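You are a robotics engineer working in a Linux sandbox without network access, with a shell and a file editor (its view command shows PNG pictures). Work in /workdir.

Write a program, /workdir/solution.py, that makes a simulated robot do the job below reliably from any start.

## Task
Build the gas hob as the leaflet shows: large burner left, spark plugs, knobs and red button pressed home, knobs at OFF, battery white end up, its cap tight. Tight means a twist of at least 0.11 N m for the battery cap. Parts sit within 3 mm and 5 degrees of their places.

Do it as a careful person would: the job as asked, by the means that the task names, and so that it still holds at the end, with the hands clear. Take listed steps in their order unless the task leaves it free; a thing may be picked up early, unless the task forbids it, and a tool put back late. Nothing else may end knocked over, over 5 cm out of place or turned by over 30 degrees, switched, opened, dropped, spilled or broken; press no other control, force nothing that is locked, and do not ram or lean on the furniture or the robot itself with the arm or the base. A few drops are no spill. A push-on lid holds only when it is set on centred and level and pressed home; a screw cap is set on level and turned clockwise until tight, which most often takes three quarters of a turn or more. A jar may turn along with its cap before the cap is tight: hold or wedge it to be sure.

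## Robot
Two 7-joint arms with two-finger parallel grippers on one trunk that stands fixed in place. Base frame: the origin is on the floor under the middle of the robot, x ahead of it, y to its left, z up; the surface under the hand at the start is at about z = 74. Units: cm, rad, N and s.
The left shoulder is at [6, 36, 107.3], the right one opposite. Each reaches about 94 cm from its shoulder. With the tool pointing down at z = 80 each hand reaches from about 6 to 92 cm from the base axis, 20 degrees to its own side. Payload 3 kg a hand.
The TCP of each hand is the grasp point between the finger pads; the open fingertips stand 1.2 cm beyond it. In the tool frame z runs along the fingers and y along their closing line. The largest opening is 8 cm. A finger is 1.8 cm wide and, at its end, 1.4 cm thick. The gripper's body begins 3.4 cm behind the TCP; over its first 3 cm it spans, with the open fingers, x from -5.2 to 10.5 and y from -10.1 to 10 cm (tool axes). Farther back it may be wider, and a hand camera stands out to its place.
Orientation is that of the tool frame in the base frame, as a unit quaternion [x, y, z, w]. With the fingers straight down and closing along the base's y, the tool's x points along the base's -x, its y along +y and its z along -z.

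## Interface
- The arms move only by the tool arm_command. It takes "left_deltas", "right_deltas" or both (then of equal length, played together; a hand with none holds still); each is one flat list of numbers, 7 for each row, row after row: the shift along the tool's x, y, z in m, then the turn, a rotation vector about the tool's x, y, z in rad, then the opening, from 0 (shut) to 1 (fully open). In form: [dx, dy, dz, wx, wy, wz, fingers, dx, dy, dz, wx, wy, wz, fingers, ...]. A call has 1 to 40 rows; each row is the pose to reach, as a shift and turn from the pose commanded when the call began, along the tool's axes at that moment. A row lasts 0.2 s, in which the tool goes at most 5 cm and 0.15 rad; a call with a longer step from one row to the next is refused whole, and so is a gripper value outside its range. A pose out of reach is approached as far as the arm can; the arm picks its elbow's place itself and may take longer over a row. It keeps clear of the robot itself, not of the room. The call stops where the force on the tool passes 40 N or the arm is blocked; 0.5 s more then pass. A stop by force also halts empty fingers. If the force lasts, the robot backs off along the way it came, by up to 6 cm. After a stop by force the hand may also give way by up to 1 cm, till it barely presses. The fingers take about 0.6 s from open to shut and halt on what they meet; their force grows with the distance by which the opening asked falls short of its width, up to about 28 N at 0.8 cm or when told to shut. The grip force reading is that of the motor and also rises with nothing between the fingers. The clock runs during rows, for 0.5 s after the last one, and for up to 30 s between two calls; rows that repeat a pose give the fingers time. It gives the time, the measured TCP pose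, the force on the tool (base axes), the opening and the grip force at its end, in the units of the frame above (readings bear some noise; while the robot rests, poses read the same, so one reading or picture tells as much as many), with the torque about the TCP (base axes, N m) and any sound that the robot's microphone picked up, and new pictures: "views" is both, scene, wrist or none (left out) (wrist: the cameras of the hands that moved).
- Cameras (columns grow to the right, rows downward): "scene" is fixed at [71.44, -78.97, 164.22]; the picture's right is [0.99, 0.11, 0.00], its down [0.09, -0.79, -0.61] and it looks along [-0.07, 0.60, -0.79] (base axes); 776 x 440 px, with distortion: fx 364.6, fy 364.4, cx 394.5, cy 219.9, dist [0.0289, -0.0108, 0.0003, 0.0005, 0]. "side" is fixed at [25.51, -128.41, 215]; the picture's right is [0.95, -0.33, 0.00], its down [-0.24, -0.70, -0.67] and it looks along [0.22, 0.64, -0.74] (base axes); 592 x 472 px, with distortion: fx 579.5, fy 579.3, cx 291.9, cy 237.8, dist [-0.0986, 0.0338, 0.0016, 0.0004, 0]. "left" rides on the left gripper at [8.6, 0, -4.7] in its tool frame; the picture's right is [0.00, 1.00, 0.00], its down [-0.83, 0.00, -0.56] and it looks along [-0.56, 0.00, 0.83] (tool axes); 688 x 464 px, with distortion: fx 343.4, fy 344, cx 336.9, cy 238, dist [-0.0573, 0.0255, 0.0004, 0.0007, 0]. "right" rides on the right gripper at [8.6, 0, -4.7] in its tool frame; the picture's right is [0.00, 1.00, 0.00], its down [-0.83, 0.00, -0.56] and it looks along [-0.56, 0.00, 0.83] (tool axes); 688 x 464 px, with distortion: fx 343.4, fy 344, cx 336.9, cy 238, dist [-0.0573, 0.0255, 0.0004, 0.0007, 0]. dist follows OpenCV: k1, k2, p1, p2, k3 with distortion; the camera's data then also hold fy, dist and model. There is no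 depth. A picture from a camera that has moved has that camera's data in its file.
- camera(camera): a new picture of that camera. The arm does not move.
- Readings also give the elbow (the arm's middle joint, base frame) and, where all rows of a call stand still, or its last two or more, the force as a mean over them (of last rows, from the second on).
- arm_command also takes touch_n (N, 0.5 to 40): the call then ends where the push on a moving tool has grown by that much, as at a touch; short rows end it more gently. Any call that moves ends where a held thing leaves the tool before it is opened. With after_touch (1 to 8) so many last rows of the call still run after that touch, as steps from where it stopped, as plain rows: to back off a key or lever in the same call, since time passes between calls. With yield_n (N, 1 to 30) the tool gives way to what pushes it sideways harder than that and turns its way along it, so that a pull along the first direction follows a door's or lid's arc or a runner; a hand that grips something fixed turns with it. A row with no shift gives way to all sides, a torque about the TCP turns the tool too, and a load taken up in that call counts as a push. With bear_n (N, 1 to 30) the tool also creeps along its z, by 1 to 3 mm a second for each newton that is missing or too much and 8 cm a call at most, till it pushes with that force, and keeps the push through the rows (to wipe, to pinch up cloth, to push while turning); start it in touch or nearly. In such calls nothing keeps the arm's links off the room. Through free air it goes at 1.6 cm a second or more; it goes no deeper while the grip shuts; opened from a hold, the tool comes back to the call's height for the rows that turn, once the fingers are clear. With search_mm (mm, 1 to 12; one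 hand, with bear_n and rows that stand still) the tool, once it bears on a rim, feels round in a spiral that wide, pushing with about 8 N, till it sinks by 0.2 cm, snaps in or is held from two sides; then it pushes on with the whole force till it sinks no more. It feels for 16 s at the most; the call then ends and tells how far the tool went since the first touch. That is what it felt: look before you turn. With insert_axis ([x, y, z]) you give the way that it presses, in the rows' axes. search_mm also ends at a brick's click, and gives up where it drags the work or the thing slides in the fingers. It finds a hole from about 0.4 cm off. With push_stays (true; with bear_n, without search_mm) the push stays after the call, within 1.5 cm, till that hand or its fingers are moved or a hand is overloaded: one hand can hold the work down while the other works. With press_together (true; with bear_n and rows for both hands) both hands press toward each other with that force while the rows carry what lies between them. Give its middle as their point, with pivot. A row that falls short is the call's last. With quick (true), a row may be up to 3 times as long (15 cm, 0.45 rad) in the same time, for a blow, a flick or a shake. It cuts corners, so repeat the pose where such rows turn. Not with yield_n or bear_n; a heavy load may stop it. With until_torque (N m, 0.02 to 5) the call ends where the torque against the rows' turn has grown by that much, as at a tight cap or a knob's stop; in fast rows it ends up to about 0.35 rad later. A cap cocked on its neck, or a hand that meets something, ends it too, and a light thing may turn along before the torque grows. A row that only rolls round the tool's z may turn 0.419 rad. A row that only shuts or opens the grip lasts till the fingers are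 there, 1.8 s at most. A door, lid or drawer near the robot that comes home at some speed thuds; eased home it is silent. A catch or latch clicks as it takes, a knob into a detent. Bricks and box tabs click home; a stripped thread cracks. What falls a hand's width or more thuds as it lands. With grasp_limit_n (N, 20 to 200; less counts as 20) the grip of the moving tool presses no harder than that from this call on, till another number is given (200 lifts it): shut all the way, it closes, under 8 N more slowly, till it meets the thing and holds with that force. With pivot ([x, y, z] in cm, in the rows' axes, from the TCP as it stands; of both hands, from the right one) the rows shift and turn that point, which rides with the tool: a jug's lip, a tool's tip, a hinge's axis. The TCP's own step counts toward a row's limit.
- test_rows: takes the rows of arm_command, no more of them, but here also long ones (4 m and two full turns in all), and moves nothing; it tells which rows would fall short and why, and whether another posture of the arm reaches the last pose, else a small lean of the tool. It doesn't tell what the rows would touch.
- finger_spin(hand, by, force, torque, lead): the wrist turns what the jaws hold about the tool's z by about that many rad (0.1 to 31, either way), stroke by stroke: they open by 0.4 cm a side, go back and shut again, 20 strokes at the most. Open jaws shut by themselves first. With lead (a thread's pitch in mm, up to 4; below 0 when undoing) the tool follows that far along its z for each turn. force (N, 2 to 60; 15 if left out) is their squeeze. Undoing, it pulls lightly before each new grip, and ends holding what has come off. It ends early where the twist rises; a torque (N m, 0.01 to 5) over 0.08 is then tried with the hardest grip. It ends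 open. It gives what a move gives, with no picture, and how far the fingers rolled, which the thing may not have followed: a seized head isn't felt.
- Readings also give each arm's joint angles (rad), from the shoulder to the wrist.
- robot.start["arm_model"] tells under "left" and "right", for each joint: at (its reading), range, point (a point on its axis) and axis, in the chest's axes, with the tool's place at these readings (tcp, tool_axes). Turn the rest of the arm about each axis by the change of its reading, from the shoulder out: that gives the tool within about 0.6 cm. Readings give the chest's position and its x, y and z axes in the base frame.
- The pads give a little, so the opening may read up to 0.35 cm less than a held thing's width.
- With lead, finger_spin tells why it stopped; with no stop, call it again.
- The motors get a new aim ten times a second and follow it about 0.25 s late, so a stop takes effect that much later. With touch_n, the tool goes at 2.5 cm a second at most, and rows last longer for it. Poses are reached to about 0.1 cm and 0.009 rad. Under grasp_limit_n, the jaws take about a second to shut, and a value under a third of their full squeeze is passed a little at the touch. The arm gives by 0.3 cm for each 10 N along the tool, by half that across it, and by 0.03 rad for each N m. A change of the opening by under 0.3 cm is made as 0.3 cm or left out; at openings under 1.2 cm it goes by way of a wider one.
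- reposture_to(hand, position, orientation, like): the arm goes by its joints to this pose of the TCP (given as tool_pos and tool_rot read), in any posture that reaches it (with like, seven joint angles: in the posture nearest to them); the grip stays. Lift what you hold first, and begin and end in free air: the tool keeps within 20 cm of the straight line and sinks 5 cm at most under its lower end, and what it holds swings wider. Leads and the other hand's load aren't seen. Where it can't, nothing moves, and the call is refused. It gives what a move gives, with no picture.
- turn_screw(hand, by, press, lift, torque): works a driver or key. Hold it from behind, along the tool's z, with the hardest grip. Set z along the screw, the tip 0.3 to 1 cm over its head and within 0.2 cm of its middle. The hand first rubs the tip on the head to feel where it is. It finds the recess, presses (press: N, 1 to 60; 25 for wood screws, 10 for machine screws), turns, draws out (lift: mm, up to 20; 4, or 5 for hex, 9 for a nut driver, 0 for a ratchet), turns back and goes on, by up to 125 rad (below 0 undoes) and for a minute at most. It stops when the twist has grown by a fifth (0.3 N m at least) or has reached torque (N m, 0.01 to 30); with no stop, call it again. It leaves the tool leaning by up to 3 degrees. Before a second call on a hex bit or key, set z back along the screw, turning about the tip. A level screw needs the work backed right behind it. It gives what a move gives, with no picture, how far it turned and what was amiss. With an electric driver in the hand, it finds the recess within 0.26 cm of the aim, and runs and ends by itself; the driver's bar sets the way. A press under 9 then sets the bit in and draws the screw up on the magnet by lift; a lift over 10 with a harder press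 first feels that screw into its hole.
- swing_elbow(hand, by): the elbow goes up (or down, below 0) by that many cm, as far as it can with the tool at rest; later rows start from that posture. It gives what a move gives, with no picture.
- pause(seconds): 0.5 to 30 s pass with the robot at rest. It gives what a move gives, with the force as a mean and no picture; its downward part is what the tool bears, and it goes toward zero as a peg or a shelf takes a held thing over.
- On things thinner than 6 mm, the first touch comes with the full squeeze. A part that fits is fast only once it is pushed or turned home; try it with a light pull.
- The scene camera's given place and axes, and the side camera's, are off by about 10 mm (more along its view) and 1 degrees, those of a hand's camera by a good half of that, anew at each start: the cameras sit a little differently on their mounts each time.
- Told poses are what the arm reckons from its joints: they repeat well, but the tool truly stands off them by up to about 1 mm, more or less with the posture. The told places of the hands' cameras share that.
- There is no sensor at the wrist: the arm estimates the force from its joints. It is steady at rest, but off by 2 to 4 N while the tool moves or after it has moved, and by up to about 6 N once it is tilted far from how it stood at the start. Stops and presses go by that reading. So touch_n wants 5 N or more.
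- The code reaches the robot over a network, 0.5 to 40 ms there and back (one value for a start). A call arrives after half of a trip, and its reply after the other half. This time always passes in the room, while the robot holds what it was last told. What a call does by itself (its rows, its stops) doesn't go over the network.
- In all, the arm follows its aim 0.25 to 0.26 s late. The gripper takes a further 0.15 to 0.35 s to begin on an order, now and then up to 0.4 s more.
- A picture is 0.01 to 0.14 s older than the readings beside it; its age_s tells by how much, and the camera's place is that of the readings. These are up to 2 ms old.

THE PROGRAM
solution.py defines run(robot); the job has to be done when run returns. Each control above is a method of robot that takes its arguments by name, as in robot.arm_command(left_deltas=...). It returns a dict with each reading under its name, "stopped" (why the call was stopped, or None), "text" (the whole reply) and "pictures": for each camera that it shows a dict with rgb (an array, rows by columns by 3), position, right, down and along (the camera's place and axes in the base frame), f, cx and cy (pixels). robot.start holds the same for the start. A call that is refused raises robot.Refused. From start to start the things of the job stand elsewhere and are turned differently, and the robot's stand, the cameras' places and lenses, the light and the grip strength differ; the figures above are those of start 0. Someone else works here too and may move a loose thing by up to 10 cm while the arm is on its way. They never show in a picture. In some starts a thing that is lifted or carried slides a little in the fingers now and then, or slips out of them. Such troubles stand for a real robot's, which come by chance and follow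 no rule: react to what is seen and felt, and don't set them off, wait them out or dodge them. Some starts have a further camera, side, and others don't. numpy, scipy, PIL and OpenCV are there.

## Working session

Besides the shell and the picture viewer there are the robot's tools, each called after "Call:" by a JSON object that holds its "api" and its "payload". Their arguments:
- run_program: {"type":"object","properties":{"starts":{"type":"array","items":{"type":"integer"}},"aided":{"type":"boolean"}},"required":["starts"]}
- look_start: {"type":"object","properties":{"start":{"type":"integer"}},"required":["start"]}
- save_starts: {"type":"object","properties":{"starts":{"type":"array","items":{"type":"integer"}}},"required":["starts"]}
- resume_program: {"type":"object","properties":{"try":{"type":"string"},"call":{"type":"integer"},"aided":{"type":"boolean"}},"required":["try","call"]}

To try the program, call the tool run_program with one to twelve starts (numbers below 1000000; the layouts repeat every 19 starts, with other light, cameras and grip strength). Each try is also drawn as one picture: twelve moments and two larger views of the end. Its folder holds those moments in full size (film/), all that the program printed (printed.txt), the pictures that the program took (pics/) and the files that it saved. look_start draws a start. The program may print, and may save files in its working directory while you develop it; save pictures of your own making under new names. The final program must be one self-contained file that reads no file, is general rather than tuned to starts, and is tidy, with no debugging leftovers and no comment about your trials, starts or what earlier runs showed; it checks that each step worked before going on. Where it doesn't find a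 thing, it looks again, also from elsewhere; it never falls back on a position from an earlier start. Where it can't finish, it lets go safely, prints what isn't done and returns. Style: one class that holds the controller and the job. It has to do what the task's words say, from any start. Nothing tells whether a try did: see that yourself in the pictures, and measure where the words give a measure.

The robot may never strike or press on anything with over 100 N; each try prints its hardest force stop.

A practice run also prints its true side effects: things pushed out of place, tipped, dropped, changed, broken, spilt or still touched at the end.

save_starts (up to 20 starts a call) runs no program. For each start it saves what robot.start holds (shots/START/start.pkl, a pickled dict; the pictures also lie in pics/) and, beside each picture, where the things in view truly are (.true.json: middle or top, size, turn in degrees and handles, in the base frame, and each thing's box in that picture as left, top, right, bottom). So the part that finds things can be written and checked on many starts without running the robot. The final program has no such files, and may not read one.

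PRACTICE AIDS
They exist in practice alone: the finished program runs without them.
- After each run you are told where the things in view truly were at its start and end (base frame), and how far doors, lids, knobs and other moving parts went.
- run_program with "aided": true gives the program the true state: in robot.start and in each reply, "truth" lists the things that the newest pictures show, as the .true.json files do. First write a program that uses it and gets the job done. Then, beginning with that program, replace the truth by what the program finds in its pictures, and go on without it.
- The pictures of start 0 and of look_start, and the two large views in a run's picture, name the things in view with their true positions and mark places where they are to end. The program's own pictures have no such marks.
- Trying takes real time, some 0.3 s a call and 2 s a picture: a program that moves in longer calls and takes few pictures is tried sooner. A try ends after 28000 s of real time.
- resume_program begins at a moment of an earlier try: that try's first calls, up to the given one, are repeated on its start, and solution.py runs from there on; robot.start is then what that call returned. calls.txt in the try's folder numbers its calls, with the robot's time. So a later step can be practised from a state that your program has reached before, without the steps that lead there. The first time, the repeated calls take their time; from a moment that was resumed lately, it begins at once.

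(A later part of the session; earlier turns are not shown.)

```bash
cd /workdir; cat src/a_geom.py src/b_models.py src/c_vision.py
```

```text
import itertools
from types import SimpleNamespace as Record

import cv2
import numpy as np
from scipy.optimize import least_squares
from scipy.spatial.transform import Rotation

# Lengths are in cm, angles in rad, poses are 4 x 4 matrices.
DEG = np.pi / 180


# ---------------------------------------------------------------- poses

def shift(x=0.0, y=0.0, z=0.0):
    pose = np.eye(4)
    pose[:3, 3] = x, y, z
    return pose


def turn(x=0.0, y=0.0, z=0.0):
    pose = np.eye(4)
    pose[:3, :3] = cv2.Rodrigues(np.array([x, y, z], float))[0]
    return pose


def twist(six):
    return shift(*six[:3]) @ turn(*six[3:6])


def flat(x, y, z, yaw=0.0):
    return shift(x, y, z) @ turn(z=yaw)


def inverse(pose):
    back = np.eye(4)
    back[:3, :3] = pose[:3, :3].T
    back[:3, 3] = -pose[:3, :3].T @ pose[:3, 3]
    return back


def moved(pose, points):
    return np.asarray(points, float) @ pose[:3, :3].T + pose[:3, 3]


def rotvec(pose):
    return Rotation.from_matrix(pose[:3, :3]).as_rotvec()


def heading(pose):
    return float(np.arctan2(pose[1, 0] - pose[0, 1], pose[0, 0] + pose[1, 1]))


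def lean(pose):
    return float(np.arccos(np.clip(pose[2, 2], -1, 1)))


def wrap(angle, period=2 * np.pi):
    return (angle + period / 2) % period - period / 2


def apart(a, b):
    return float(np.linalg.norm(a[:2, 3] - b[:2, 3]))


def unit(vectors):
    return vectors / np.maximum(np.linalg.norm(vectors, axis=-1, keepdims=True), 1e-9)


# ---------------------------------------------------------------- solid models

def circle(x, y, z, r):
    """Points and tangents of a level circle."""
    count = 20 if r < 0.62 else 40 if r < 1.67 else 64 if r < 4 else 100
    a = (np.arange(count) + 0.5) * 2 * np.pi / count
    return np.c_[x + r * np.cos(a), y + r * np.sin(a), np.full(count, z), -np.sin(a), np.cos(a), 0 * a]


def line(a, b, count):
    """Points and tangents of a straight edge."""
    a, b = np.array(a, float), np.array(b, float)
    along = (np.arange(count)[:, None] + 0.5) / count
    return np.c_[a + along * (b - a), np.tile(unit(b - a), (count, 1))]


def lathe(profile, rims=None, at=(0.0, 0.0)):
    """A solid of revolution; the (r, z) profile runs up the outside, and rims lists its sharp corners."""
    profile = np.array(profile, float)
    rims = range(len(profile)) if rims is None else rims
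    marks = [circle(*at, profile[i, 1], profile[i, 0]) for i in rims if profile[i, 0] > 0]
    return Record(lathes=[(np.array(at, float), profile)], boxes=[], marks=np.vstack(marks + [np.zeros((0, 6))]))


def box(low, high, pose=np.eye(4), spacing=0.4, bare=False):
    corner = np.array([low, high], float)
    marks = [np.zeros((0, 6))]
    for axis in range(0 if bare else 3):
        count = int(np.ceil((corner[1, axis] - corner[0, axis]) / spacing + 0.37))
        for i, j in np.ndindex(2, 2):
            ends = np.zeros((2, 3))
            ends[:, axis] = corner[:, axis]
            ends[:, (axis + 1) % 3] = corner[i, (axis + 1) % 3]
            ends[:, (axis + 2) % 3] = corner[j, (axis + 2) % 3]
            marks.append(line(*moved(pose, ends), count))
    return Record(lathes=[], boxes=[(inverse(pose), corner)], marks=np.vstack(marks))


def drawn(*marks):
    """Edges without a solid: prints and holes."""
    return Record(lathes=[], boxes=[], marks=np.vstack(marks))


def union(*shapes):
    return Record(lathes=[a for s in shapes for a in s.lathes], boxes=[a for s in shapes for a in s.boxes],
                  marks=np.vstack([s.marks for s in shapes]))


def hidden(shape, points, eye, skip=0.1):
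    """Which of the points the shape hides from the eye; all in the shape's frame."""
    way = unit(eye - points)
    blocked = np.zeros(len(points), bool)
    with np.errstate(all="ignore"):
        for at, profile in shape.lathes:
            middle = np.r_[at, (profile[:, 1].max() + profile[:, 1].min()) / 2]
            bound = np.hypot(profile[:, 0].max(), np.ptp(profile[:, 1]) / 2)
            near = np.nonzero(np.linalg.norm(np.cross(middle - points, way), axis=1) < bound)[0]
            p, d = points[near] - np.r_[at, 0], way[near]
            (r0, z0), (r1, z1) = profile.T, np.roll(profile, -1, axis=0).T
            level = np.abs(z1 - z0) < 1e-6
            t = (z0[level] - p[:, 2:]) / d[:, 2:]
            r = np.hypot(p[:, :1] + t * d[:, :1], p[:, 1:2] + t * d[:, 1:2])
            hit = ((t > skip) & ((r - r0[level]) * (r - r1[level]) < 0)).any(axis=1)
            r0, z0, r1, z1 = r0[~level], z0[~level], r1[~level], z1[~level]
            slope = (r1 - r0) / (z1 - z0)
            r, grow = r0 + slope * (p[:, 2:] - z0), slope * d[:, 2:]
            a = (d[:, :2] ** 2).sum(1, keepdims=True) - grow ** 2
            b = (p[:, :2] * d[:, :2]).sum(1, keepdims=True) - r * grow
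            root = np.sqrt(b * b - a * ((p[:, :2] ** 2).sum(1, keepdims=True) - r * r))
            for t in ((-b + root) / a, (-b - root) / a):
                z = p[:, 2:] + t * d[:, 2:]
                hit |= ((t > skip) & ((z - z0) * (z - z1) < 0)).any(axis=1)
            blocked[near] |= hit
        for into, corner in shape.boxes:
            p, d = moved(into, points), way @ into[:3, :3].T
            t0, t1 = (corner[0] - p) / d, (corner[1] - p) / d
            enter, leave = np.minimum(t0, t1).max(axis=1), np.maximum(t0, t1).min(axis=1)
            blocked |= leave > np.maximum(enter, 0) + skip / 4
    return blocked


def outline(shape, eye):
    """Points and tangents of the shape's edges and contours, and which of them the eye sees."""
    marks, seen = [shape.marks], [np.ones(len(shape.marks), bool)]
    for at, profile in shape.lathes:
        dx, dy = eye[:2] - at
        for (r0, z0), (r1, z1) in zip(profile[:-1], profile[1:]):
            if z1 - z0 < 0.33:
                continue
            cosine = (r0 + (r1 - r0) / (z1 - z0) * (eye[2] - z0)) / max(np.hypot(dx, dy), 1e-6)
            count = int(np.ceil((z1 - z0) / 0.16 + 0.37))
            for side in (-1, 1):
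                a = np.arctan2(dy, dx) + side * np.arccos(np.clip(cosine, -1, 1))
                out = np.array([np.cos(a), np.sin(a)])
                marks.append(line([*(at + (r0 + 0.002) * out), z0], [*(at + (r1 + 0.002) * out), z1], count))
                seen.append(np.full(count, abs(cosine) < 0.9))
    marks = np.vstack(marks)
    seen = np.concatenate(seen) & ~hidden(shape, marks[:, :3], eye)
    seen &= np.abs((marks[:, 3:] * unit(eye - marks[:, :3])).sum(axis=1)) < 0.95
    return marks, seen


# ---------------------------------------------------------------- the robot's hand

HANDS = {"left": 1, "right": -1}
DOWN = np.diag([-1.0, 1.0, -1.0, 1.0])
MOUNT = shift(8.6, 0, -4.7) @ turn(y=-0.5982) @ turn(z=np.pi / 2)
FULL_OPENING = 8.0
FINGERTIP = 1.2


def aim(yaw=0.0, tilt=0.0, roll=0.0):
    """Tool orientation; a positive tilt points the fingers away from the camera's side."""
    return turn(z=yaw) @ turn(y=-tilt) @ turn(x=roll) @ DOWN


def finger_blocks(opening):
    gap = opening / 2
    blocks = [((-0.9, gap, -0.7), (0.9, gap + 1.45, FINGERTIP)),
              ((-1.0, gap + 0.7, -1.7), (1.0, gap + 2.1, -0.7)),
              ((-1.1, gap + 1.2, -3.4), (1.1, gap + 2.75, -1.7))]
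    return blocks + [((a[0], -b[1], a[2]), (b[0], -a[1], b[2])) for a, b in blocks]


def finger_screen(opening):
    return union(*[box(np.subtract(a, 0.05), np.add(b, 0.05), bare=True) for a, b in finger_blocks(opening)])


BODY_BLOCKS = [((-2.2, -10.2, -5.0), (2.2, 10.2, -3.4)), ((-3.2, -10.4, -11.0), (3.2, 10.4, -5.0)),
               ((-5.4, -2.2, -8.5), (-2.8, 2.2, -4.2)), ((7.0, -1.8, -8.5), (11.0, 1.8, -4.2)),
               ((3.0, -0.8, -10.0), (8.0, 0.8, -6.5)), ((-6.0, -6.0, -26.0), (6.0, 6.0, -10.0))]

# ---------------------------------------------------------------- the hob and its parts

# The hob's frame lies on its top plate between the burners, with x to the back and y to the left.
PLATE = 6.2
BURNER, SOCKET, SPINDLE, PEG = 8.8, 3.7, -10.39, 5.82


def hob_model():
    pieces = [lathe([(0.79, 0), (1.01, 0), (1.01, 0.36), (0.9, 0.54), (0.79, 0.54)], (0, 1, 2, 4), (SPINDLE, 0))]
    for y in (BURNER, -BURNER):
        pieces += [lathe([(0, 0), (0.385, 0), (0.385, 0.38), (0.14, 0.69), (0, 0.69)], (1, 3), (a * PEG, y + b * PEG))
                   for a in (-1, 1) for b in (-1, 1)]
        pieces += [lathe([(0, 0), (1.2, 0), (1.2, 1.59), (0.88, 1.81), (0, 1.81)], None, (0, y)),
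                   lathe([(0, 0), (0.65, 0), (0.65, 0.64), (0.56, 0.81), (0.5, 0.81), (0.36, 0.66), (0.36, 0.1),
                          (0, 0.1)], (1, 4), (SOCKET, y)),
                   lathe([(0, 0), (1.29, 0), (1.29, 0.52), (1.1, 0.7), (0.3, 0.7), (0.3, 2.08), (0.2, 2.18), (0, 2.18)],
                         (1, 2, 4, 5), (SPINDLE, y)),
                   drawn(circle(SPINDLE, y + 3.15, 0, 0.37), circle(SPINDLE, y - 3.15, 0, 0.21))]
    return union(*pieces)


HOB = hob_model()


HOB_BODY = box((-12.6, -18.05, -PLATE), (9.5, 18.05, 0), bare=True)


def ring_model(inner, outer, height):
    return lathe([(inner, 0), (outer, 0), (outer, height), (inner, height)])


def base_model(outer, neck):
    return lathe([(1.25, 0), (1.79, 0), (1.79, 0.7), (outer, 1.0), (outer, 1.9), (neck, 1.9), (neck, 2.24),
                  (neck - 0.1, 2.4), (1.25, 2.4)], (0, 1, 3, 4, 5, 7, 8))


def cap_model(spigot, rim):
    return lathe([(0, 0), (spigot - 0.1, 0), (spigot, 0.1), (spigot, 0.5), (rim, 0.5), (rim, 0.9), (0.7 * rim, 1.07),
                  (0, 1.15)], (1, 4, 5))


def bowl_model():
    dish = lathe([(1.27, 0), (5, 0), (5.6, 1.4), (5.39, 1.4), (4.85, 0.2), (1.27, 0.2)], (1, 2, 3, 4, 5))
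    return union(dish, drawn(circle(SOCKET, 0, 0.2, 0.885)))


def support_model():
    return union(*[box(low, high, turn(z=k * np.pi / 2), 0.6) for k in range(4) for low, high in (
        ((6.3, -7, 0), (7, 7, 0.78)), ((6.3, -0.3, 0.78), (7, 0.3, 4.4)), ((2, -0.3, 4.4), (7, 0.3, 5.33)))])


def knob_model():
    mark = [(0.31, 0.17, 2.39), (1.75, 0.17, 2.39), (1.75, -0.17, 2.39), (0.31, -0.17, 2.39)]
    return union(ring_model(0, 1.735, 0.8), box((-1.6, -0.645, 0.8), (1.6, 0.645, 2.34), spacing=0.25),
                 drawn(*[line(mark[k - 1], mark[k], 10 if k % 2 else 3) for k in range(4)]))


def block_model():
    return union(box((-1.78, -5.16, 0), (1.78, 5.16, 1.55)), drawn(circle(0, 0, 1.55, 0.77)))


def kind(shape, count, radius, height, tint, period=0.0):
    """period is the turn after which the thing looks the same; 0 for a round one."""
    return Record(shape=shape, count=count, radius=radius, height=height, tint=tint, period=period, rests=[np.eye(4)])


KINDS = {
    "spark plug": kind(lathe([(0, 0), (0.37, 0), (0.37, 2.7), (0.19, 2.87), (0.05, 2.87), (0.05, 3.25), (0.21, 3.25),
                              (0.21, 3.3), (0, 3.3)], (1, 3, 7)), 2, 0.37, 3.3, "pale"),
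    "drip bowl": kind(bowl_model(), 2, 5.6, 1.4, "pale", 2 * np.pi),
    "large burner base": kind(base_model(2.68, 2.11), 1, 2.68, 2.4, "pale"),
    "small burner base": kind(base_model(2.09, 1.51), 1, 2.09, 2.4, "pale"),
    "large flame ring": kind(ring_model(2.19, 2.73, 1.08), 1, 2.73, 1.08, "warm"),
    "small flame ring": kind(ring_model(1.59, 2.15, 1.08), 1, 2.15, 1.08, "warm"),
    "large burner cap": kind(cap_model(2.11, 2.89), 1, 2.89, 1.15, "dark"),
    "small burner cap": kind(cap_model(1.49, 2.29), 1, 2.29, 1.15, "dark"),
    "pan support": kind(support_model(), 2, 9.9, 5.33, "dark", np.pi / 2),
    "bezel": kind(ring_model(1.35, 2.03, 0.82), 2, 2.03, 0.82, "pale"),
    "knob": kind(knob_model(), 2, 1.73, 2.38, "dark", 2 * np.pi),
    "battery": kind(lathe([(0, 0), (0.72, 0), (0.72, 3.64), (0.72, 4.81), (0.235, 4.81), (0.235, 5), (0, 5)],
                          (1, 2, 3, 5)), 1, 0.72, 5.0, "green"),
    "battery cap": kind(lathe([(1.05, 0), (1.48, 0), (1.48, 1.6), (1.1, 1.8), (0.6, 1.8), (0.6, 2.3), (0.5, 2.38),
                               (0, 2.38), (0, 1.2), (1.05, 1.2)], (0, 1, 2, 4, 6)), 1, 1.48, 2.38, "dark"),
    "red button": kind(lathe([(0.59, 0), (1.04, 0), (1.04, 0.95), (0.8, 1.2), (0, 1.2), (0, 0.8), (0.59, 0.8)],
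                             (0, 1, 2)), 1, 1.04, 1.2, "red"),
    "block": kind(block_model(), 1, 5.46, 1.55, "warm", np.pi),
}
# ---------------------------------------------------------------- pictures

def make_view(picture):
    """A picture with its lens and the camera's told pose."""
    told = np.eye(4)
    told[:3, :3] = Rotation.from_matrix(np.array([picture[k] for k in ("right", "down", "along")]).T).as_matrix()
    told[:3, 3] = picture["position"]
    rgb = cv2.GaussianBlur(np.asarray(picture["rgb"], np.float32), (0, 0), 0.7)
    lens = np.array([[picture["f"], 0, picture["cx"]], [0, picture.get("fy", picture["f"]), picture["cy"]], [0, 0, 1]])
    return Record(rgb=rgb, lens=lens, dist=np.array(picture.get("dist", np.zeros(5)), float), told=told, pose=told,
                  screens=[], slopes=None)


def project(view, points, camera=None):
    q = moved(inverse(view.pose if camera is None else camera), points)
    depth = np.maximum(q[..., 2], 0.01)
    x, y = np.clip(q[..., 0] / depth, -3, 3), np.clip(q[..., 1] / depth, -3, 3)
    k1, k2, p1, p2, k3 = view.dist
    r2 = np.minimum(x * x + y * y, 2.5)
    radial = 1 + r2 * (k1 + r2 * (k2 + r2 * k3))
    u = x * radial + 2 * p1 * x * y + p2 * (r2 + 2 * x * x)
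    v = y * radial + p1 * (r2 + 2 * y * y) + 2 * p2 * x * y
    return np.stack([u * view.lens[0, 0] + view.lens[0, 2], v * view.lens[1, 1] + view.lens[1, 2]], axis=-1)


def rays(view, pixels):
    plain = cv2.undistortPoints(np.array(pixels, float).reshape(-1, 1, 2), view.lens, view.dist).reshape(-1, 2)
    return np.c_[plain, np.ones(len(plain))] @ view.pose[:3, :3].T


def at_height(view, pixels, z):
    way = rays(view, pixels)
    return view.pose[:3, 3] + way * (z - view.pose[2, 3]) / np.minimum(way[:, 2:], -1e-3)


def inside(view, pixels, margin=3):
    rows, columns = view.rgb.shape[:2]
    return ((pixels >= margin) & (pixels < [columns - margin, rows - margin])).all(axis=-1)


def sample(image, pixels):
    pixels = np.asarray(pixels, np.float32)
    grid = pixels if pixels.ndim == 3 else pixels[:, None]
    values = cv2.remap(image, grid, None, cv2.INTER_CUBIC, borderMode=cv2.BORDER_REPLICATE)
    return values if pixels.ndim == 3 else values[:, 0]


def unscreened(view, points, others=(), camera=None):
    """Which points are in the picture and behind neither the fingers nor the other (shape, pose) pairs."""
    camera = view.pose if camera is None else camera
    free = inside(view, project(view, points, camera))
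    for shape, pose in [*view.screens, *others]:
        back = inverse(pose)
        free[free] = ~hidden(shape, moved(back, points[free]), moved(back, camera[:3, 3]), 0.15)
    return free


def expected(view, shape, pose, others=(), camera=None):
    """The model edges that the picture should show: their mask, model points, pixels and pixel normals."""
    camera = view.pose if camera is None else camera
    marks, seen = outline(shape, moved(inverse(pose), camera[:3, 3]))
    seen[seen] = unscreened(view, moved(pose, marks[seen, :3]), others, camera)
    marks = marks[seen]
    pixels = project(view, moved(pose, marks[:, :3]), camera)
    along = unit(project(view, moved(pose, marks[:, :3] + 0.01 * marks[:, 3:]), camera) - pixels)
    return seen, marks[:, :3], pixels, along[:, ::-1] * [1, -1]


def nearest_edges(view, pixels, normals, reach):
    """Offset to the likeliest picture edge along each normal, and its contrast from 0 to 1."""
    if not len(pixels):
        return np.zeros(0), np.zeros(0)
    steps = np.arange(-np.ceil(reach) - 1.5, np.ceil(reach) + 1.6, 0.5)
    grid = pixels[:, None] + steps[:, None] * normals[:, None]
    sideways = (normals[:, ::-1] * [1, -1])[:, None]
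    colours = sum(sample(view.rgb, grid + k * sideways) for k in (-1, 0, 1)) / 3
    slope = np.linalg.norm(colours[:, 2:] - colours[:, :-2], axis=2)
    slope /= colours.mean(axis=(1, 2))[:, None] + 50
    before, here, after = slope[:, :-2], slope[:, 1:-1], slope[:, 2:]
    offset = steps[2:-2] + 0.25 * (before - after) / np.minimum(before - 2 * here + after, -1e-9)
    contrast = np.where((here >= before) & (here > after), np.clip((here - 0.008) / 0.04, 0, 1), 0)
    worth = contrast * (here + 0.05) ** 0.5 * np.exp(-(np.clip(offset, -99, 99) / reach) ** 2)
    best = np.arange(len(pixels)), worth.argmax(axis=1)
    return np.clip(offset[best], -reach - 1, reach + 1), contrast[best]


def solve(scene, start, spread, reaches=(3, 2, 1.5, 1.2)):
    """Fit parameters to picture edges.

    scene(x) lists (view, camera pose, shape, pose, others); spread is each parameter's prior doubt.
    """
    start, spread = np.array(start, float), np.array(spread, float)
    x = start.copy()
    for reach in reaches:
        found = []
        for view, camera, shape, pose, others in scene(x):
            _, points, pixels, normals = expected(view, shape, pose, others, camera)
            offset, contrast = nearest_edges(view, pixels, normals, reach)
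            found.append((points, pixels + offset[:, None] * normals, normals, contrast))

        def misses(at):
            return np.concatenate([((project(view, moved(pose, points), camera) - goal) * normals).sum(axis=1)
                                   for (view, camera, _, pose, _), (points, goal, normals, _) in zip(scene(at), found)])

        contrast = np.concatenate([f[3] for f in found])
        miss = misses(x)
        slopes = np.array([(misses(x + 1e-4 * e) - miss) / 1e-4 for e in np.eye(len(x))]).T
        step = np.zeros(len(x))
        for _ in range(5):
            weight = contrast / (1 + ((miss + slopes @ step) / (0.35 * reach)) ** 2) ** 2
            step = -np.linalg.solve(slopes.T @ (weight[:, None] * slopes) + np.diag(spread ** -2.0),
                                    slopes.T @ (weight * miss) + (x - start) / spread ** 2)
        x += step
    return x


def agreement(view, shape, pose, others=(), tolerance=1.0):
    """The share of the expected edges that the picture shows, and how many are expected."""
    _, _, pixels, normals = expected(view, shape, pose, others)
    offset, contrast = nearest_edges(view, pixels, normals, 1.2 * tolerance)
    return float((contrast * np.exp(-(offset / tolerance) ** 4)).sum() / max(len(pixels), 1)), len(pixels)


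def clear_pixels(view):
    """Mask of the pixels that the fingers leave free."""
    mask = np.ones(view.rgb.shape[:2], np.float32)
    for shape, pose in view.screens:
        for into, corner in shape.boxes:
            points = moved(pose @ inverse(into), [corner[i, (0, 1, 2)] for i in np.ndindex(2, 2, 2)])
            cv2.fillConvexPoly(mask, cv2.convexHull(project(view, points).astype(np.int32)), 0)
    return cv2.erode(mask, np.ones((9, 9)), borderValue=0)


def from_above(view, centre, half, cell):
    """The picture laid on the level plane through centre (rows along x), and where that is known."""
    steps = np.arange(-int(half / cell), int(half / cell) + 1) * cell
    points = np.stack(np.broadcast_arrays(centre[0] + steps[:, None], centre[1] + steps, centre[2]), axis=-1)
    pixels = project(view, points)
    return sample(view.rgb, pixels), sample(view.clear, pixels) > 0.9


def edge_maps(image, known, blur):
    """Edge evidence for eight directions of the normal."""
    light = cv2.blur(image.mean(axis=2), (7, 7)) + 50
    dx, dy = (cv2.Sobel(image, cv2.CV_32F, a, b, scale=1 / 8) for a, b in ((0, 1), (1, 0)))
    xx, yy, xy = ((a * b).sum(axis=2) for a, b in ((dx, dx), (dy, dy), (dx, dy)))
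    angles = np.arange(8) * np.pi / 8
    slopes = [np.sqrt(np.maximum(xx * c * c + yy * s * s + 2 * xy * c * s, 0)) / light
              for c, s in zip(np.cos(angles).tolist(), np.sin(angles).tolist())]
    maps = []
    for k in range(8):
        lead = np.maximum(slopes[k] - slopes[(k + 4) % 8] - 0.004, 0)
        evidence = lead / (0.6 * cv2.dilate(lead, np.ones((5, 5))) + 0.4 * lead + 0.012)
        evidence = cv2.GaussianBlur(evidence, (0, 0), blur) - 0.5 * cv2.blur(evidence, (15, 15))
        maps.append(np.where(known, evidence, 0.05).astype(np.float32))
    return np.array(maps)


def scan(view, centre, radius, trials, blur=0.7, keep=1):
    """Slide each trial, a (shape, pose near centre), over the level plane; the best (score, pose) of each."""
    eye = view.pose[:3, 3]
    cell = max(1.1 * np.linalg.norm(eye - centre) / view.lens[0, 0], 0.09)
    prints = []
    for shape, pose in trials:
        marks, seen = outline(shape, moved(inverse(pose), eye))
        marks = marks[seen][::max(1, seen.sum() // 160)]
        ends = [moved(pose, marks[:, :3] + k * marks[:, 3:]) - eye for k in (0, 0.01)]
        a, b = ((eye + e * (centre[2] - eye[2]) / e[:, 2:] - centre)[:, :2] / cell for e in ends)
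        prints.append((np.rint(a).astype(int), np.rint(np.arctan2(*(b - a).T[::-1]) * 8 / np.pi + 4).astype(int) % 8))
    slide = int(radius / cell) + 1
    size = max(np.abs(spots).max() for spots, _ in prints)
    maps = edge_maps(*from_above(view, centre, (size + slide + 0.5) * cell, cell), blur)
    windows = np.lib.stride_tricks.sliding_window_view(maps, (2 * slide + 1,) * 2, axis=(1, 2))
    found = []
    for (spots, sides), (_, pose) in zip(prints, trials):
        score = sum(windows[k, i, j] for k, (i, j) in zip(sides, spots + size)) / len(sides)
        middle = (eye[2] - pose[2, 3]) / (eye[2] - centre[2])
        for _ in range(keep):
            i, j = np.unravel_index(score.argmax(), score.shape)
            found.append((float(score[i, j]), shift((i - slide) * cell * middle, (j - slide) * cell * middle) @ pose))
            score[max(i - 8, 0):i + 9, max(j - 8, 0):j + 9] = -1
    return found


def best_of(found):
    return max(found, key=lambda entry: entry[0])


def fit_pose(views, shape, pose, spread, others=(), reaches=(3, 2, 1.5, 1.2)):
    """Refine a pose; spread is its doubt along and about its own axes, 0 where it is known."""
    free = np.nonzero(spread)[0]

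    def posed(x):
        six = np.zeros(6)
        six[free] = x
        return pose @ twist(six)

    def scene(x):
        at = posed(x)
        return [(view, view.pose, shape, at, others) for view in views]

    return posed(solve(scene, np.zeros(len(free)), np.array(spread)[free], reaches))


def find_hob(view, guess, radius, yaws, heights):
    """The hob's pose as this picture alone shows it, and how well it fits."""
    found = []
    for height in heights:
        level = shift(z=height) @ guess
        found += scan(view, level[:3, 3], radius, [(HOB, level @ turn(z=yaw)) for yaw in yaws], blur=1.2)
    found.sort(key=lambda entry: -entry[0])
    poses = [fit_pose([view], HOB, pose, (1, 1, 1, 0.02, 0.02, 0.05), reaches=(6, 4, 3, 2, 1.5, 1.2))
             for _, pose in found[:3]]
    return best_of([(agreement(view, HOB, pose)[0], pose) for pose in poses])


def shades(rgb):
    """Green over red, green over blue and brightness, all as logarithms."""
    red, green, blue = np.moveaxis(np.log(np.maximum(rgb, 0) + 12), -1, 0)
    return np.stack([green - red, green - blue, green], axis=-1)


def silhouette(view, shape, pose):
    """Mask of the pixels that the shape covers."""
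    mask = np.zeros(view.rgb.shape[:2], np.uint8)
    corners = [moved(inverse(into), [c[i, (0, 1, 2)] for i in np.ndindex(2, 2, 2)]) for into, c in shape.boxes]
    points = moved(pose, np.vstack([shape.marks[:, :3], *corners]))
    pixels = project(view, points)
    low = np.clip(pixels.min(axis=0) - 8, 0, mask.shape[::-1]).astype(int)
    high = np.clip(pixels.max(axis=0) + 8, 0, mask.shape[::-1]).astype(int)
    size = high - low
    if size.min() > 1:
        count = np.maximum(size // (1 + size.max() // 130), 1)
        grid = np.meshgrid(*[low[k] + (np.arange(count[k]) + 0.5) * size[k] / count[k] - 0.5 for k in (0, 1)])
        far = view.pose[:3, 3] + 150 * rays(view, np.stack(grid, axis=-1))
        back = inverse(pose)
        hit = hidden(shape, moved(back, far), moved(back, view.pose[:3, 3])).reshape(count[::-1])
        mask[low[1]:high[1], low[0]:high[0]] = cv2.resize(hit.astype(np.float32), tuple(size.tolist())) > 0.5
    return mask
def calibration(views, hob, remount, mounts):
    """The camera mount and the hob's pose that fit all the views of one hand."""
    hand, points = views[0].hand, HOB.marks[::25, :3]
    x = np.zeros(10)
    for radius, yaws, heights, least in ((5, (-3, -1.5, 0, 1.5, 3), (-2, -1, 0, 1, 2), 0.5), (1.5, (-1, 0, 1), (-0.4, 0, 0.4), 0.6)):
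        fits = [(view, *find_hob(view, hob @ flat(*x[6:]), radius, np.multiply(yaws, DEG), heights)) for view in views]
        good = [(view, inverse(view.pose) @ pose) for view, score, pose in fits if score > least]

        def misses(x):
            return np.concatenate([(moved(twist(x[:6]) @ seen, points) - moved(inverse(view.told) @ hob @ flat(*x[6:]), points)).ravel()
                                   for view, seen in good] + [x * [0.1, 0.1, 0.1, 5, 5, 5, 0, 0, 3, 0]])

        x = least_squares(misses, x, loss="soft_l1", f_scale=0.1).x
        mounts[hand] = twist(x[:6])
        for view in views:
            remount(view)
    x = solve(lambda x: [(view, shift(*x[10 + 3 * k:13 + 3 * k]) @ view.told @ twist(x[:6]), HOB, hob @ flat(*x[6:10]), ())
                         for k, view in enumerate(views)],
              np.r_[x[:8], 0, x[9], np.zeros(3 * len(views))], np.r_[1, 1, 1, 0.1, 0.1, 0.1, 1, 1, 0.02, 0.1, np.full(3 * len(views), 0.02)],
              (4, 3, 2, 1.5, 1.2))
    mounts[hand] = twist(x[:6])
    print(hand, np.round([f[1] for f in fits], 2), x[:3].round(2), (x[3:6] / DEG).round(2), x[6:10].round(2))
    return mounts[hand], hob @ flat(*x[6:10])
```

```bash
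cd /workdir; cat src/d_survey.py src/e_plan.py
```

```text
# ---------------------------------------------------------------- finding things on the table

TINTS = {"table": 0, "pale": 1, "dark": 2, "warm": 3, "red": 4, "green": 5}
CELL = 0.25
ORIGIN, CELLS = np.array([10.0, -100.0]), (440, 800)


def table_shade(view, hob):
    """The table's colour, from the greener half of what surrounds the hob."""
    around = moved(hob, [(x, y, -PLATE) for x in range(-24, 16) for y in range(-40, 41)])
    values = shades(sample(view.rgb, project(view, around[unscreened(view, around, [(HOB_BODY, hob)])])))
    return np.median(values[values[:, 0] > np.percentile(values[:, 0], 40)], axis=0)


def tints_of(view, table):
    redness, blueness, light = np.moveaxis(shades(view.rgb) - table, -1, 0) * np.reshape([-1, -1, 1], (3, 1, 1))
    green = grown(cv2.erode((redness < -0.13).astype(np.uint8), np.ones((2, 2))), 2) > 0
    rules = [("green", green), ("table", (redness < 0.07) & (light > -1.25)), ("red", redness > 0.65),
             ("warm", (redness > 0.2) & (blueness < -0.17)), ("dark", light < -0.52)]
    return np.select([rule for _, rule in rules], [TINTS[name] for name, _ in rules], TINTS["pale"]).astype(np.uint8)


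def grown(mask, cells):
    size = 2 * int(round(cells)) + 1
    return cv2.dilate(mask, cv2.getStructuringElement(cv2.MORPH_ELLIPSE, (size, size)))


def cell_points(z):
    x, y = (ORIGIN[k] + (np.arange(CELLS[k]) + 0.5) * CELL for k in (0, 1))
    return np.stack(np.broadcast_arrays(x[:, None], y, z), axis=-1)


def cell_of(points):
    index = np.clip((np.asarray(points)[..., :2] - ORIGIN) / CELL, 0, np.subtract(CELLS, 1)).astype(int)
    return index[..., 0], index[..., 1]


def bare_cells(view, z):
    """The cells of the table's plane in which this picture shows bare table."""
    points = cell_points(z)
    bare = cv2.erode(((view.tints == TINTS["table"]) * view.clear).astype(np.float32), np.ones((3, 3)))
    ahead = moved(inverse(view.pose), points)
    return (sample(bare, project(view, points)) > 0.9) & (np.hypot(*ahead.T[:2]).T < 1.3 * ahead[..., 2])


def in_sight(view, shape, pose, others):
    """The share of a thing's outline that nothing hides."""
    marks, seen = outline(shape, moved(inverse(pose), view.pose[:3, 3]))
    return unscreened(view, moved(pose, marks[seen, :3]), others).mean()


def likeness(view, name, pose, others):
    """How well a thing of that name at that pose explains the picture, from 0 to 1."""
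    sort = KINDS[name]
    tints = view.tints[(silhouette(view, sort.shape, pose) > 0) & (view.clear > 0)]
    if len(tints) < 12:
        return 0.0
    solid = np.clip(((tints != TINTS["table"]).mean() - 0.4) / 0.35, 0, 1)
    coloured = min((tints == TINTS[sort.tint]).mean() / (0.3 if name == "battery" else 0.55), 1)
    return agreement(view, sort.shape, pose, others)[0] * solid * (0.55 + 0.45 * coloured)


def mark_forward(view, name, pose):
    """Turn a knob's pose so that its x runs toward the white mark."""
    if name != "knob":
        return pose
    along = np.array([(x, y, 2.4) for x in (0.6, 0.9, 1.2) for y in (-0.1, 0, 0.1)])
    ahead, behind = (sample(view.rgb, project(view, moved(pose, along * [k, 1, 1]))).mean() for k in (1, -1))
    return pose if ahead > behind else pose @ turn(z=np.pi)


def slide_fit(view, name, pose, others, doubt=0.4):
    """Refine the place and heading of a thing that rests on something level."""
    sort = KINDS[name]
    turns = sort.period or lean(pose) % np.pi > 0.1

    def posed(x):
        return shift(*(pose[:3, 3] + [x[0], x[1], 0])) @ turn(z=x[2]) @ shift(*-pose[:3, 3]) @ pose

    x = solve(lambda x: [(view, view.pose, sort.shape, posed(x), others)], np.zeros(3),
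              (doubt, doubt, 0.15 if turns else 1e-4), (5, 3, 2, 1.5, 1.2))
    return mark_forward(view, name, posed(x))


def search(view, name, centre, radius, others, rest=np.eye(4)):
    """The likeliest (likeness, pose) of a thing that rests about centre in the given attitude."""
    sort = KINDS[name]
    period = sort.period or (2 * np.pi if lean(rest) % np.pi > 0.1 else 0.1)
    yaws = np.arange(0, period, {"pan support": 3, "block": 4, "drip bowl": 5}.get(name, 10) * DEG)
    trials = [(sort.shape, flat(*centre, yaw) @ rest) for yaw in yaws]
    found = scan(view, np.add(centre, [0, 0, 0.5]), radius, trials, 1.0, 2 if len(yaws) == 1 else 1)
    poses = [slide_fit(view, name, pose, others) for _, pose in sorted(found, key=lambda entry: -entry[0])[:2]]
    return best_of([(likeness(view, name, pose, others), pose) for pose in poses])


def things_in(view, mask, z, others, names):
    """Explain the patches of the mask by things that rest at height z: a list of (likeness, name, pose)."""
    mask, found = mask.astype(np.uint8), []
    for _ in range(30):
        count, labels, stats, _ = cv2.connectedComponentsWithStats(cv2.morphologyEx(mask, cv2.MORPH_OPEN, np.ones((3, 3))))
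        if count < 2 or stats[1:, 4].max() < 60:
            break
        patch = labels == 1 + stats[1:, 4].argmax()
        pixels = np.argwhere(patch)[:, ::-1]
        points = at_height(view, pixels, z + 0.7)
        scale = view.lens[0, 0] / np.linalg.norm(points.mean(axis=0) - view.pose[:3, 3])
        tints, guesses = view.tints[patch], [(0.0, None, None)]
        for name in names:
            sort = KINDS[name]
            mine = tints == TINTS[sort.tint]
            if mine.mean() < 0.04 or len(pixels) < 0.5 * (sort.radius * scale) ** 2:
                continue
            centre, extent = cv2.minEnclosingCircle(points[:, :2].astype(np.float32))
            if 0.7 * sort.radius < extent < 22:
                radius = max(extent - sort.radius, 0) + 0.6 * sort.height + 0.5
                for rest in sort.rests:
                    score, pose = search(view, name, np.r_[centre, z], radius, others, rest)
                    cover = silhouette(view, sort.shape, pose) > 0
                    if (cover & patch).sum() > 0.5 * cover.sum():
                        score *= min(in_sight(view, sort.shape, pose, others) + 0.1, 1) * min(0.75 + scale / 40, 1)
                        guesses.append((score + 0.15 * (cover & patch).sum() / len(pixels), name, pose))
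        score, name, pose = best_of(guesses)
        if score > 0.6:
            found.append((score, name, pose))
            mask &= 1 - grown(silhouette(view, KINDS[name].shape, pose), 0.3 * scale)
        else:
            mask[patch] = 0
    return found


def distinct(sightings):
    """The best of the sightings that neither overlap nor outnumber their kind."""
    kept = []
    for score, name, pose in sorted(sightings, key=lambda entry: -entry[0]):
        clash = any(apart(pose, other) < 0.7 * (KINDS[name].radius + KINDS[its].radius) for _, its, other in kept)
        if not clash and sum(its == name for _, its, _ in kept) < KINDS[name].count:
            kept.append((score, name, pose))
    return kept


# ---------------------------------------------------------------- reach and room

def skin(shape, spacing=0.16):
    """Points all over a shape's surface."""
    points = []
    for at, profile in shape.lathes:
        for a, b in zip(profile, np.roll(profile, -1, axis=0)):
            for r, z in np.linspace(a, b, int(np.linalg.norm(b - a) / spacing) + 2):
                angles = np.linspace(0, 2 * np.pi, int(2 * np.pi * r / spacing) + 2)
                points.append(np.c_[at[0] + r * np.cos(angles), at[1] + r * np.sin(angles), z + 0 * angles])
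    for into, (low, high) in shape.boxes:
        ticks = [np.linspace(a, b, int((b - a) / spacing) + 2) for a, b in zip(low, high)]
        for axis in range(3):
            faces = np.meshgrid(*[t[[0, -1]] if k == axis else t for k, t in enumerate(ticks)])
            points.append(moved(inverse(into), np.stack(faces, axis=-1).reshape(-1, 3)))
    return np.vstack(points)


def block_skin(blocks, spacing):
    return skin(union(*[box(low, high, bare=True) for low, high in blocks]), spacing)


SKINS = {name: skin(sort.shape) for name, sort in KINDS.items()}
HOB_SKIN = skin(union(HOB, HOB_BODY))
BODY_SKIN = np.vstack([block_skin(BODY_BLOCKS[:4], 0.55), block_skin(BODY_BLOCKS[4:], 1.2)])


def finger_skin(*openings):
    return block_skin([block for opening in openings for block in finger_blocks(opening)], 0.45)


def headroom(heights, pose, points):
    """The least height of the points above the height map."""
    points = moved(pose, points)
    return float((points[:, 2] - heights[cell_of(points)]).min())


def stance(hand, pose):
    """Position, yaw, tilt and roll of the tool, the yaw counted within the wrist's range."""
    yaw, pitch, roll = Rotation.from_matrix((pose @ DOWN)[:3, :3]).as_euler("ZYX")
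    middle = bearing(hand, pose) - HANDS[hand] * 45 * DEG
    return np.r_[pose[:3, 3], middle + wrap(yaw - middle), -pitch, roll]


def shoulder(hand):
    return np.array([6.0, 36.0 * HANDS[hand], 107.3])


def bearing(hand, pose):
    x, y, _ = moved(pose, [0, 0, -20.7]) - shoulder(hand)
    return np.arctan2(y, x)


def strain(hand, pose):
    """The cost of holding the tool at a pose; infinite where the arm cannot."""
    way = bearing(hand, pose)
    outward = np.array([np.cos(way), np.sin(way), 0])
    wrist = moved(pose, [0, 0, -20.7]) - 8.8 * unit(outward - (outward @ pose[:3, 2]) * pose[:3, 2])
    stretch = np.linalg.norm(wrist - shoulder(hand))
    rolled = stance(hand, pose)[3] - way
    if not 26 < stretch < 70 or abs(rolled + HANDS[hand] * 45 * DEG) > 150 * DEG:
        return np.inf
    return 0.25 * rolled ** 2 + 0.1 * max(stretch - 64, 30 - stretch, 0) + 0.003 * stretch


def route(hand, poses, pace):
    """Tool poses along the straight stretches through the given ones, at most pace apart."""
    stances = [stance(hand, pose) for pose in poses]
    steps = []
    for a, b in zip(stances[:-1], stances[1:]):
        count = int(max(np.linalg.norm(b[:3] - a[:3]) / pace, (abs(b[3] - a[3]) + np.hypot(*(b - a)[4:])) / 0.14)) + 1
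        steps += [shift(*s[:3]) @ aim(*s[3:]) for s in np.linspace(a, b, count + 1)[1:]]
    return steps


def looking(point, distance, yaw, tilt):
    """The tool pose from which its camera sees the point in the middle of the picture."""
    camera = aim(yaw, tilt) @ MOUNT
    return shift(*(np.asarray(point) - distance * camera[:3, 2] - camera[:3, 3])) @ aim(yaw, tilt)


# ---------------------------------------------------------------- ways to hold the parts

def grips(tip, width, yaws=(0,), x=0.0, play=1.1, cost=0.0, tilts=(0, 10, -10, 20, -20)):
    """Holds with the fingertips at the height tip of the part; a play below 0 spreads the fingers inside it."""
    found = []
    for yaw in yaws:
        for tilt in np.multiply(tilts, DEG):
            pose = shift(x, 0, tip + 0.5 * np.cos(tilt) + 0.9 * abs(np.sin(tilt))) @ aim(yaw * DEG, tilt) @ shift(z=-0.7)
            found.append(Record(pose=pose, width=width, ready=width + play, grip=0.0 if play > 0 else FULL_OPENING,
                                cost=cost + 2 * abs(tilt) + 6 * tilt ** 2))
    return found


AROUND = range(0, 360, 15)
HOLDS = {
    "spark plug": grips(2.0, 0.7, play=1.3),
    "drip bowl": grips(0.32, 7.1, AROUND, play=-1.6, tilts=(0, 8, -8, 16, -16)),
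    "large burner base": grips(0.7, 5.3),
    "small burner base": grips(0.7, 4.15),
    "large flame ring": grips(0.15, 5.5),
    "small flame ring": grips(0.15, 4.3),
    "large burner cap": grips(0.13, 5.75),
    "small burner cap": grips(0.13, 4.55),
    "pan support": grips(4.35, 0.6, (0, 180), x=2.95, play=1.2),
    "bezel": grips(0.12, 4.05),
    "knob": grips(1.0, 1.3, (0, 180), play=1.2) + grips(0.15, 3.4, AROUND, cost=1.5, tilts=(0, 10, -10)),
    "battery": grips(3.9, 1.4, play=1.4),
    "battery cap": grips(0.8, 2.95, tilts=(0,)),
    "red button": grips(0.15, 2.05),
}


def step(name, x, y, z, above):
    """A part, its seat in the hob's frame, and how far above the seat it is free of the hob."""
    return Record(name=name, seat=shift(x, y, z), above=above)


SIZES = (("large", BURNER), ("small", -BURNER))
STEPS = [*[step("spark plug", SOCKET, y, 0.1, 0.8) for _, y in SIZES],
         *[step("drip bowl", 0, y, 0, 3.5) for _, y in SIZES],
         *[step(f"{size} burner base", 0, y, 0.2, 1.7) for size, y in SIZES],
         *[step(f"{size} flame ring", 0, y, 2.1, 0.6) for size, y in SIZES],
         *[step(f"{size} burner cap", 0, y, 2.7, 0.6) for size, y in SIZES],
         *[step("pan support", 0, y, 0, 1.5) for _, y in SIZES],
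         *[step("bezel", SPINDLE, y, 0, 2.2) for _, y in SIZES],
         *[step("knob", SPINDLE, y, 0.85, 1.4) for _, y in SIZES],
         step("battery", SPINDLE, 0, -4.2, 4.8),
         step("battery cap", SPINDLE, 0, 0.1, 0.8),
         step("red button", SPINDLE, 0, 1.9, 0.6)]


def variants(name, pose):
    """The poses in which a thing looks the same as in this one."""
    return [pose @ turn(z=yaw) for yaw in np.arange(0, 2 * np.pi - 0.01, KINDS[name].period or 15 * DEG)]
```

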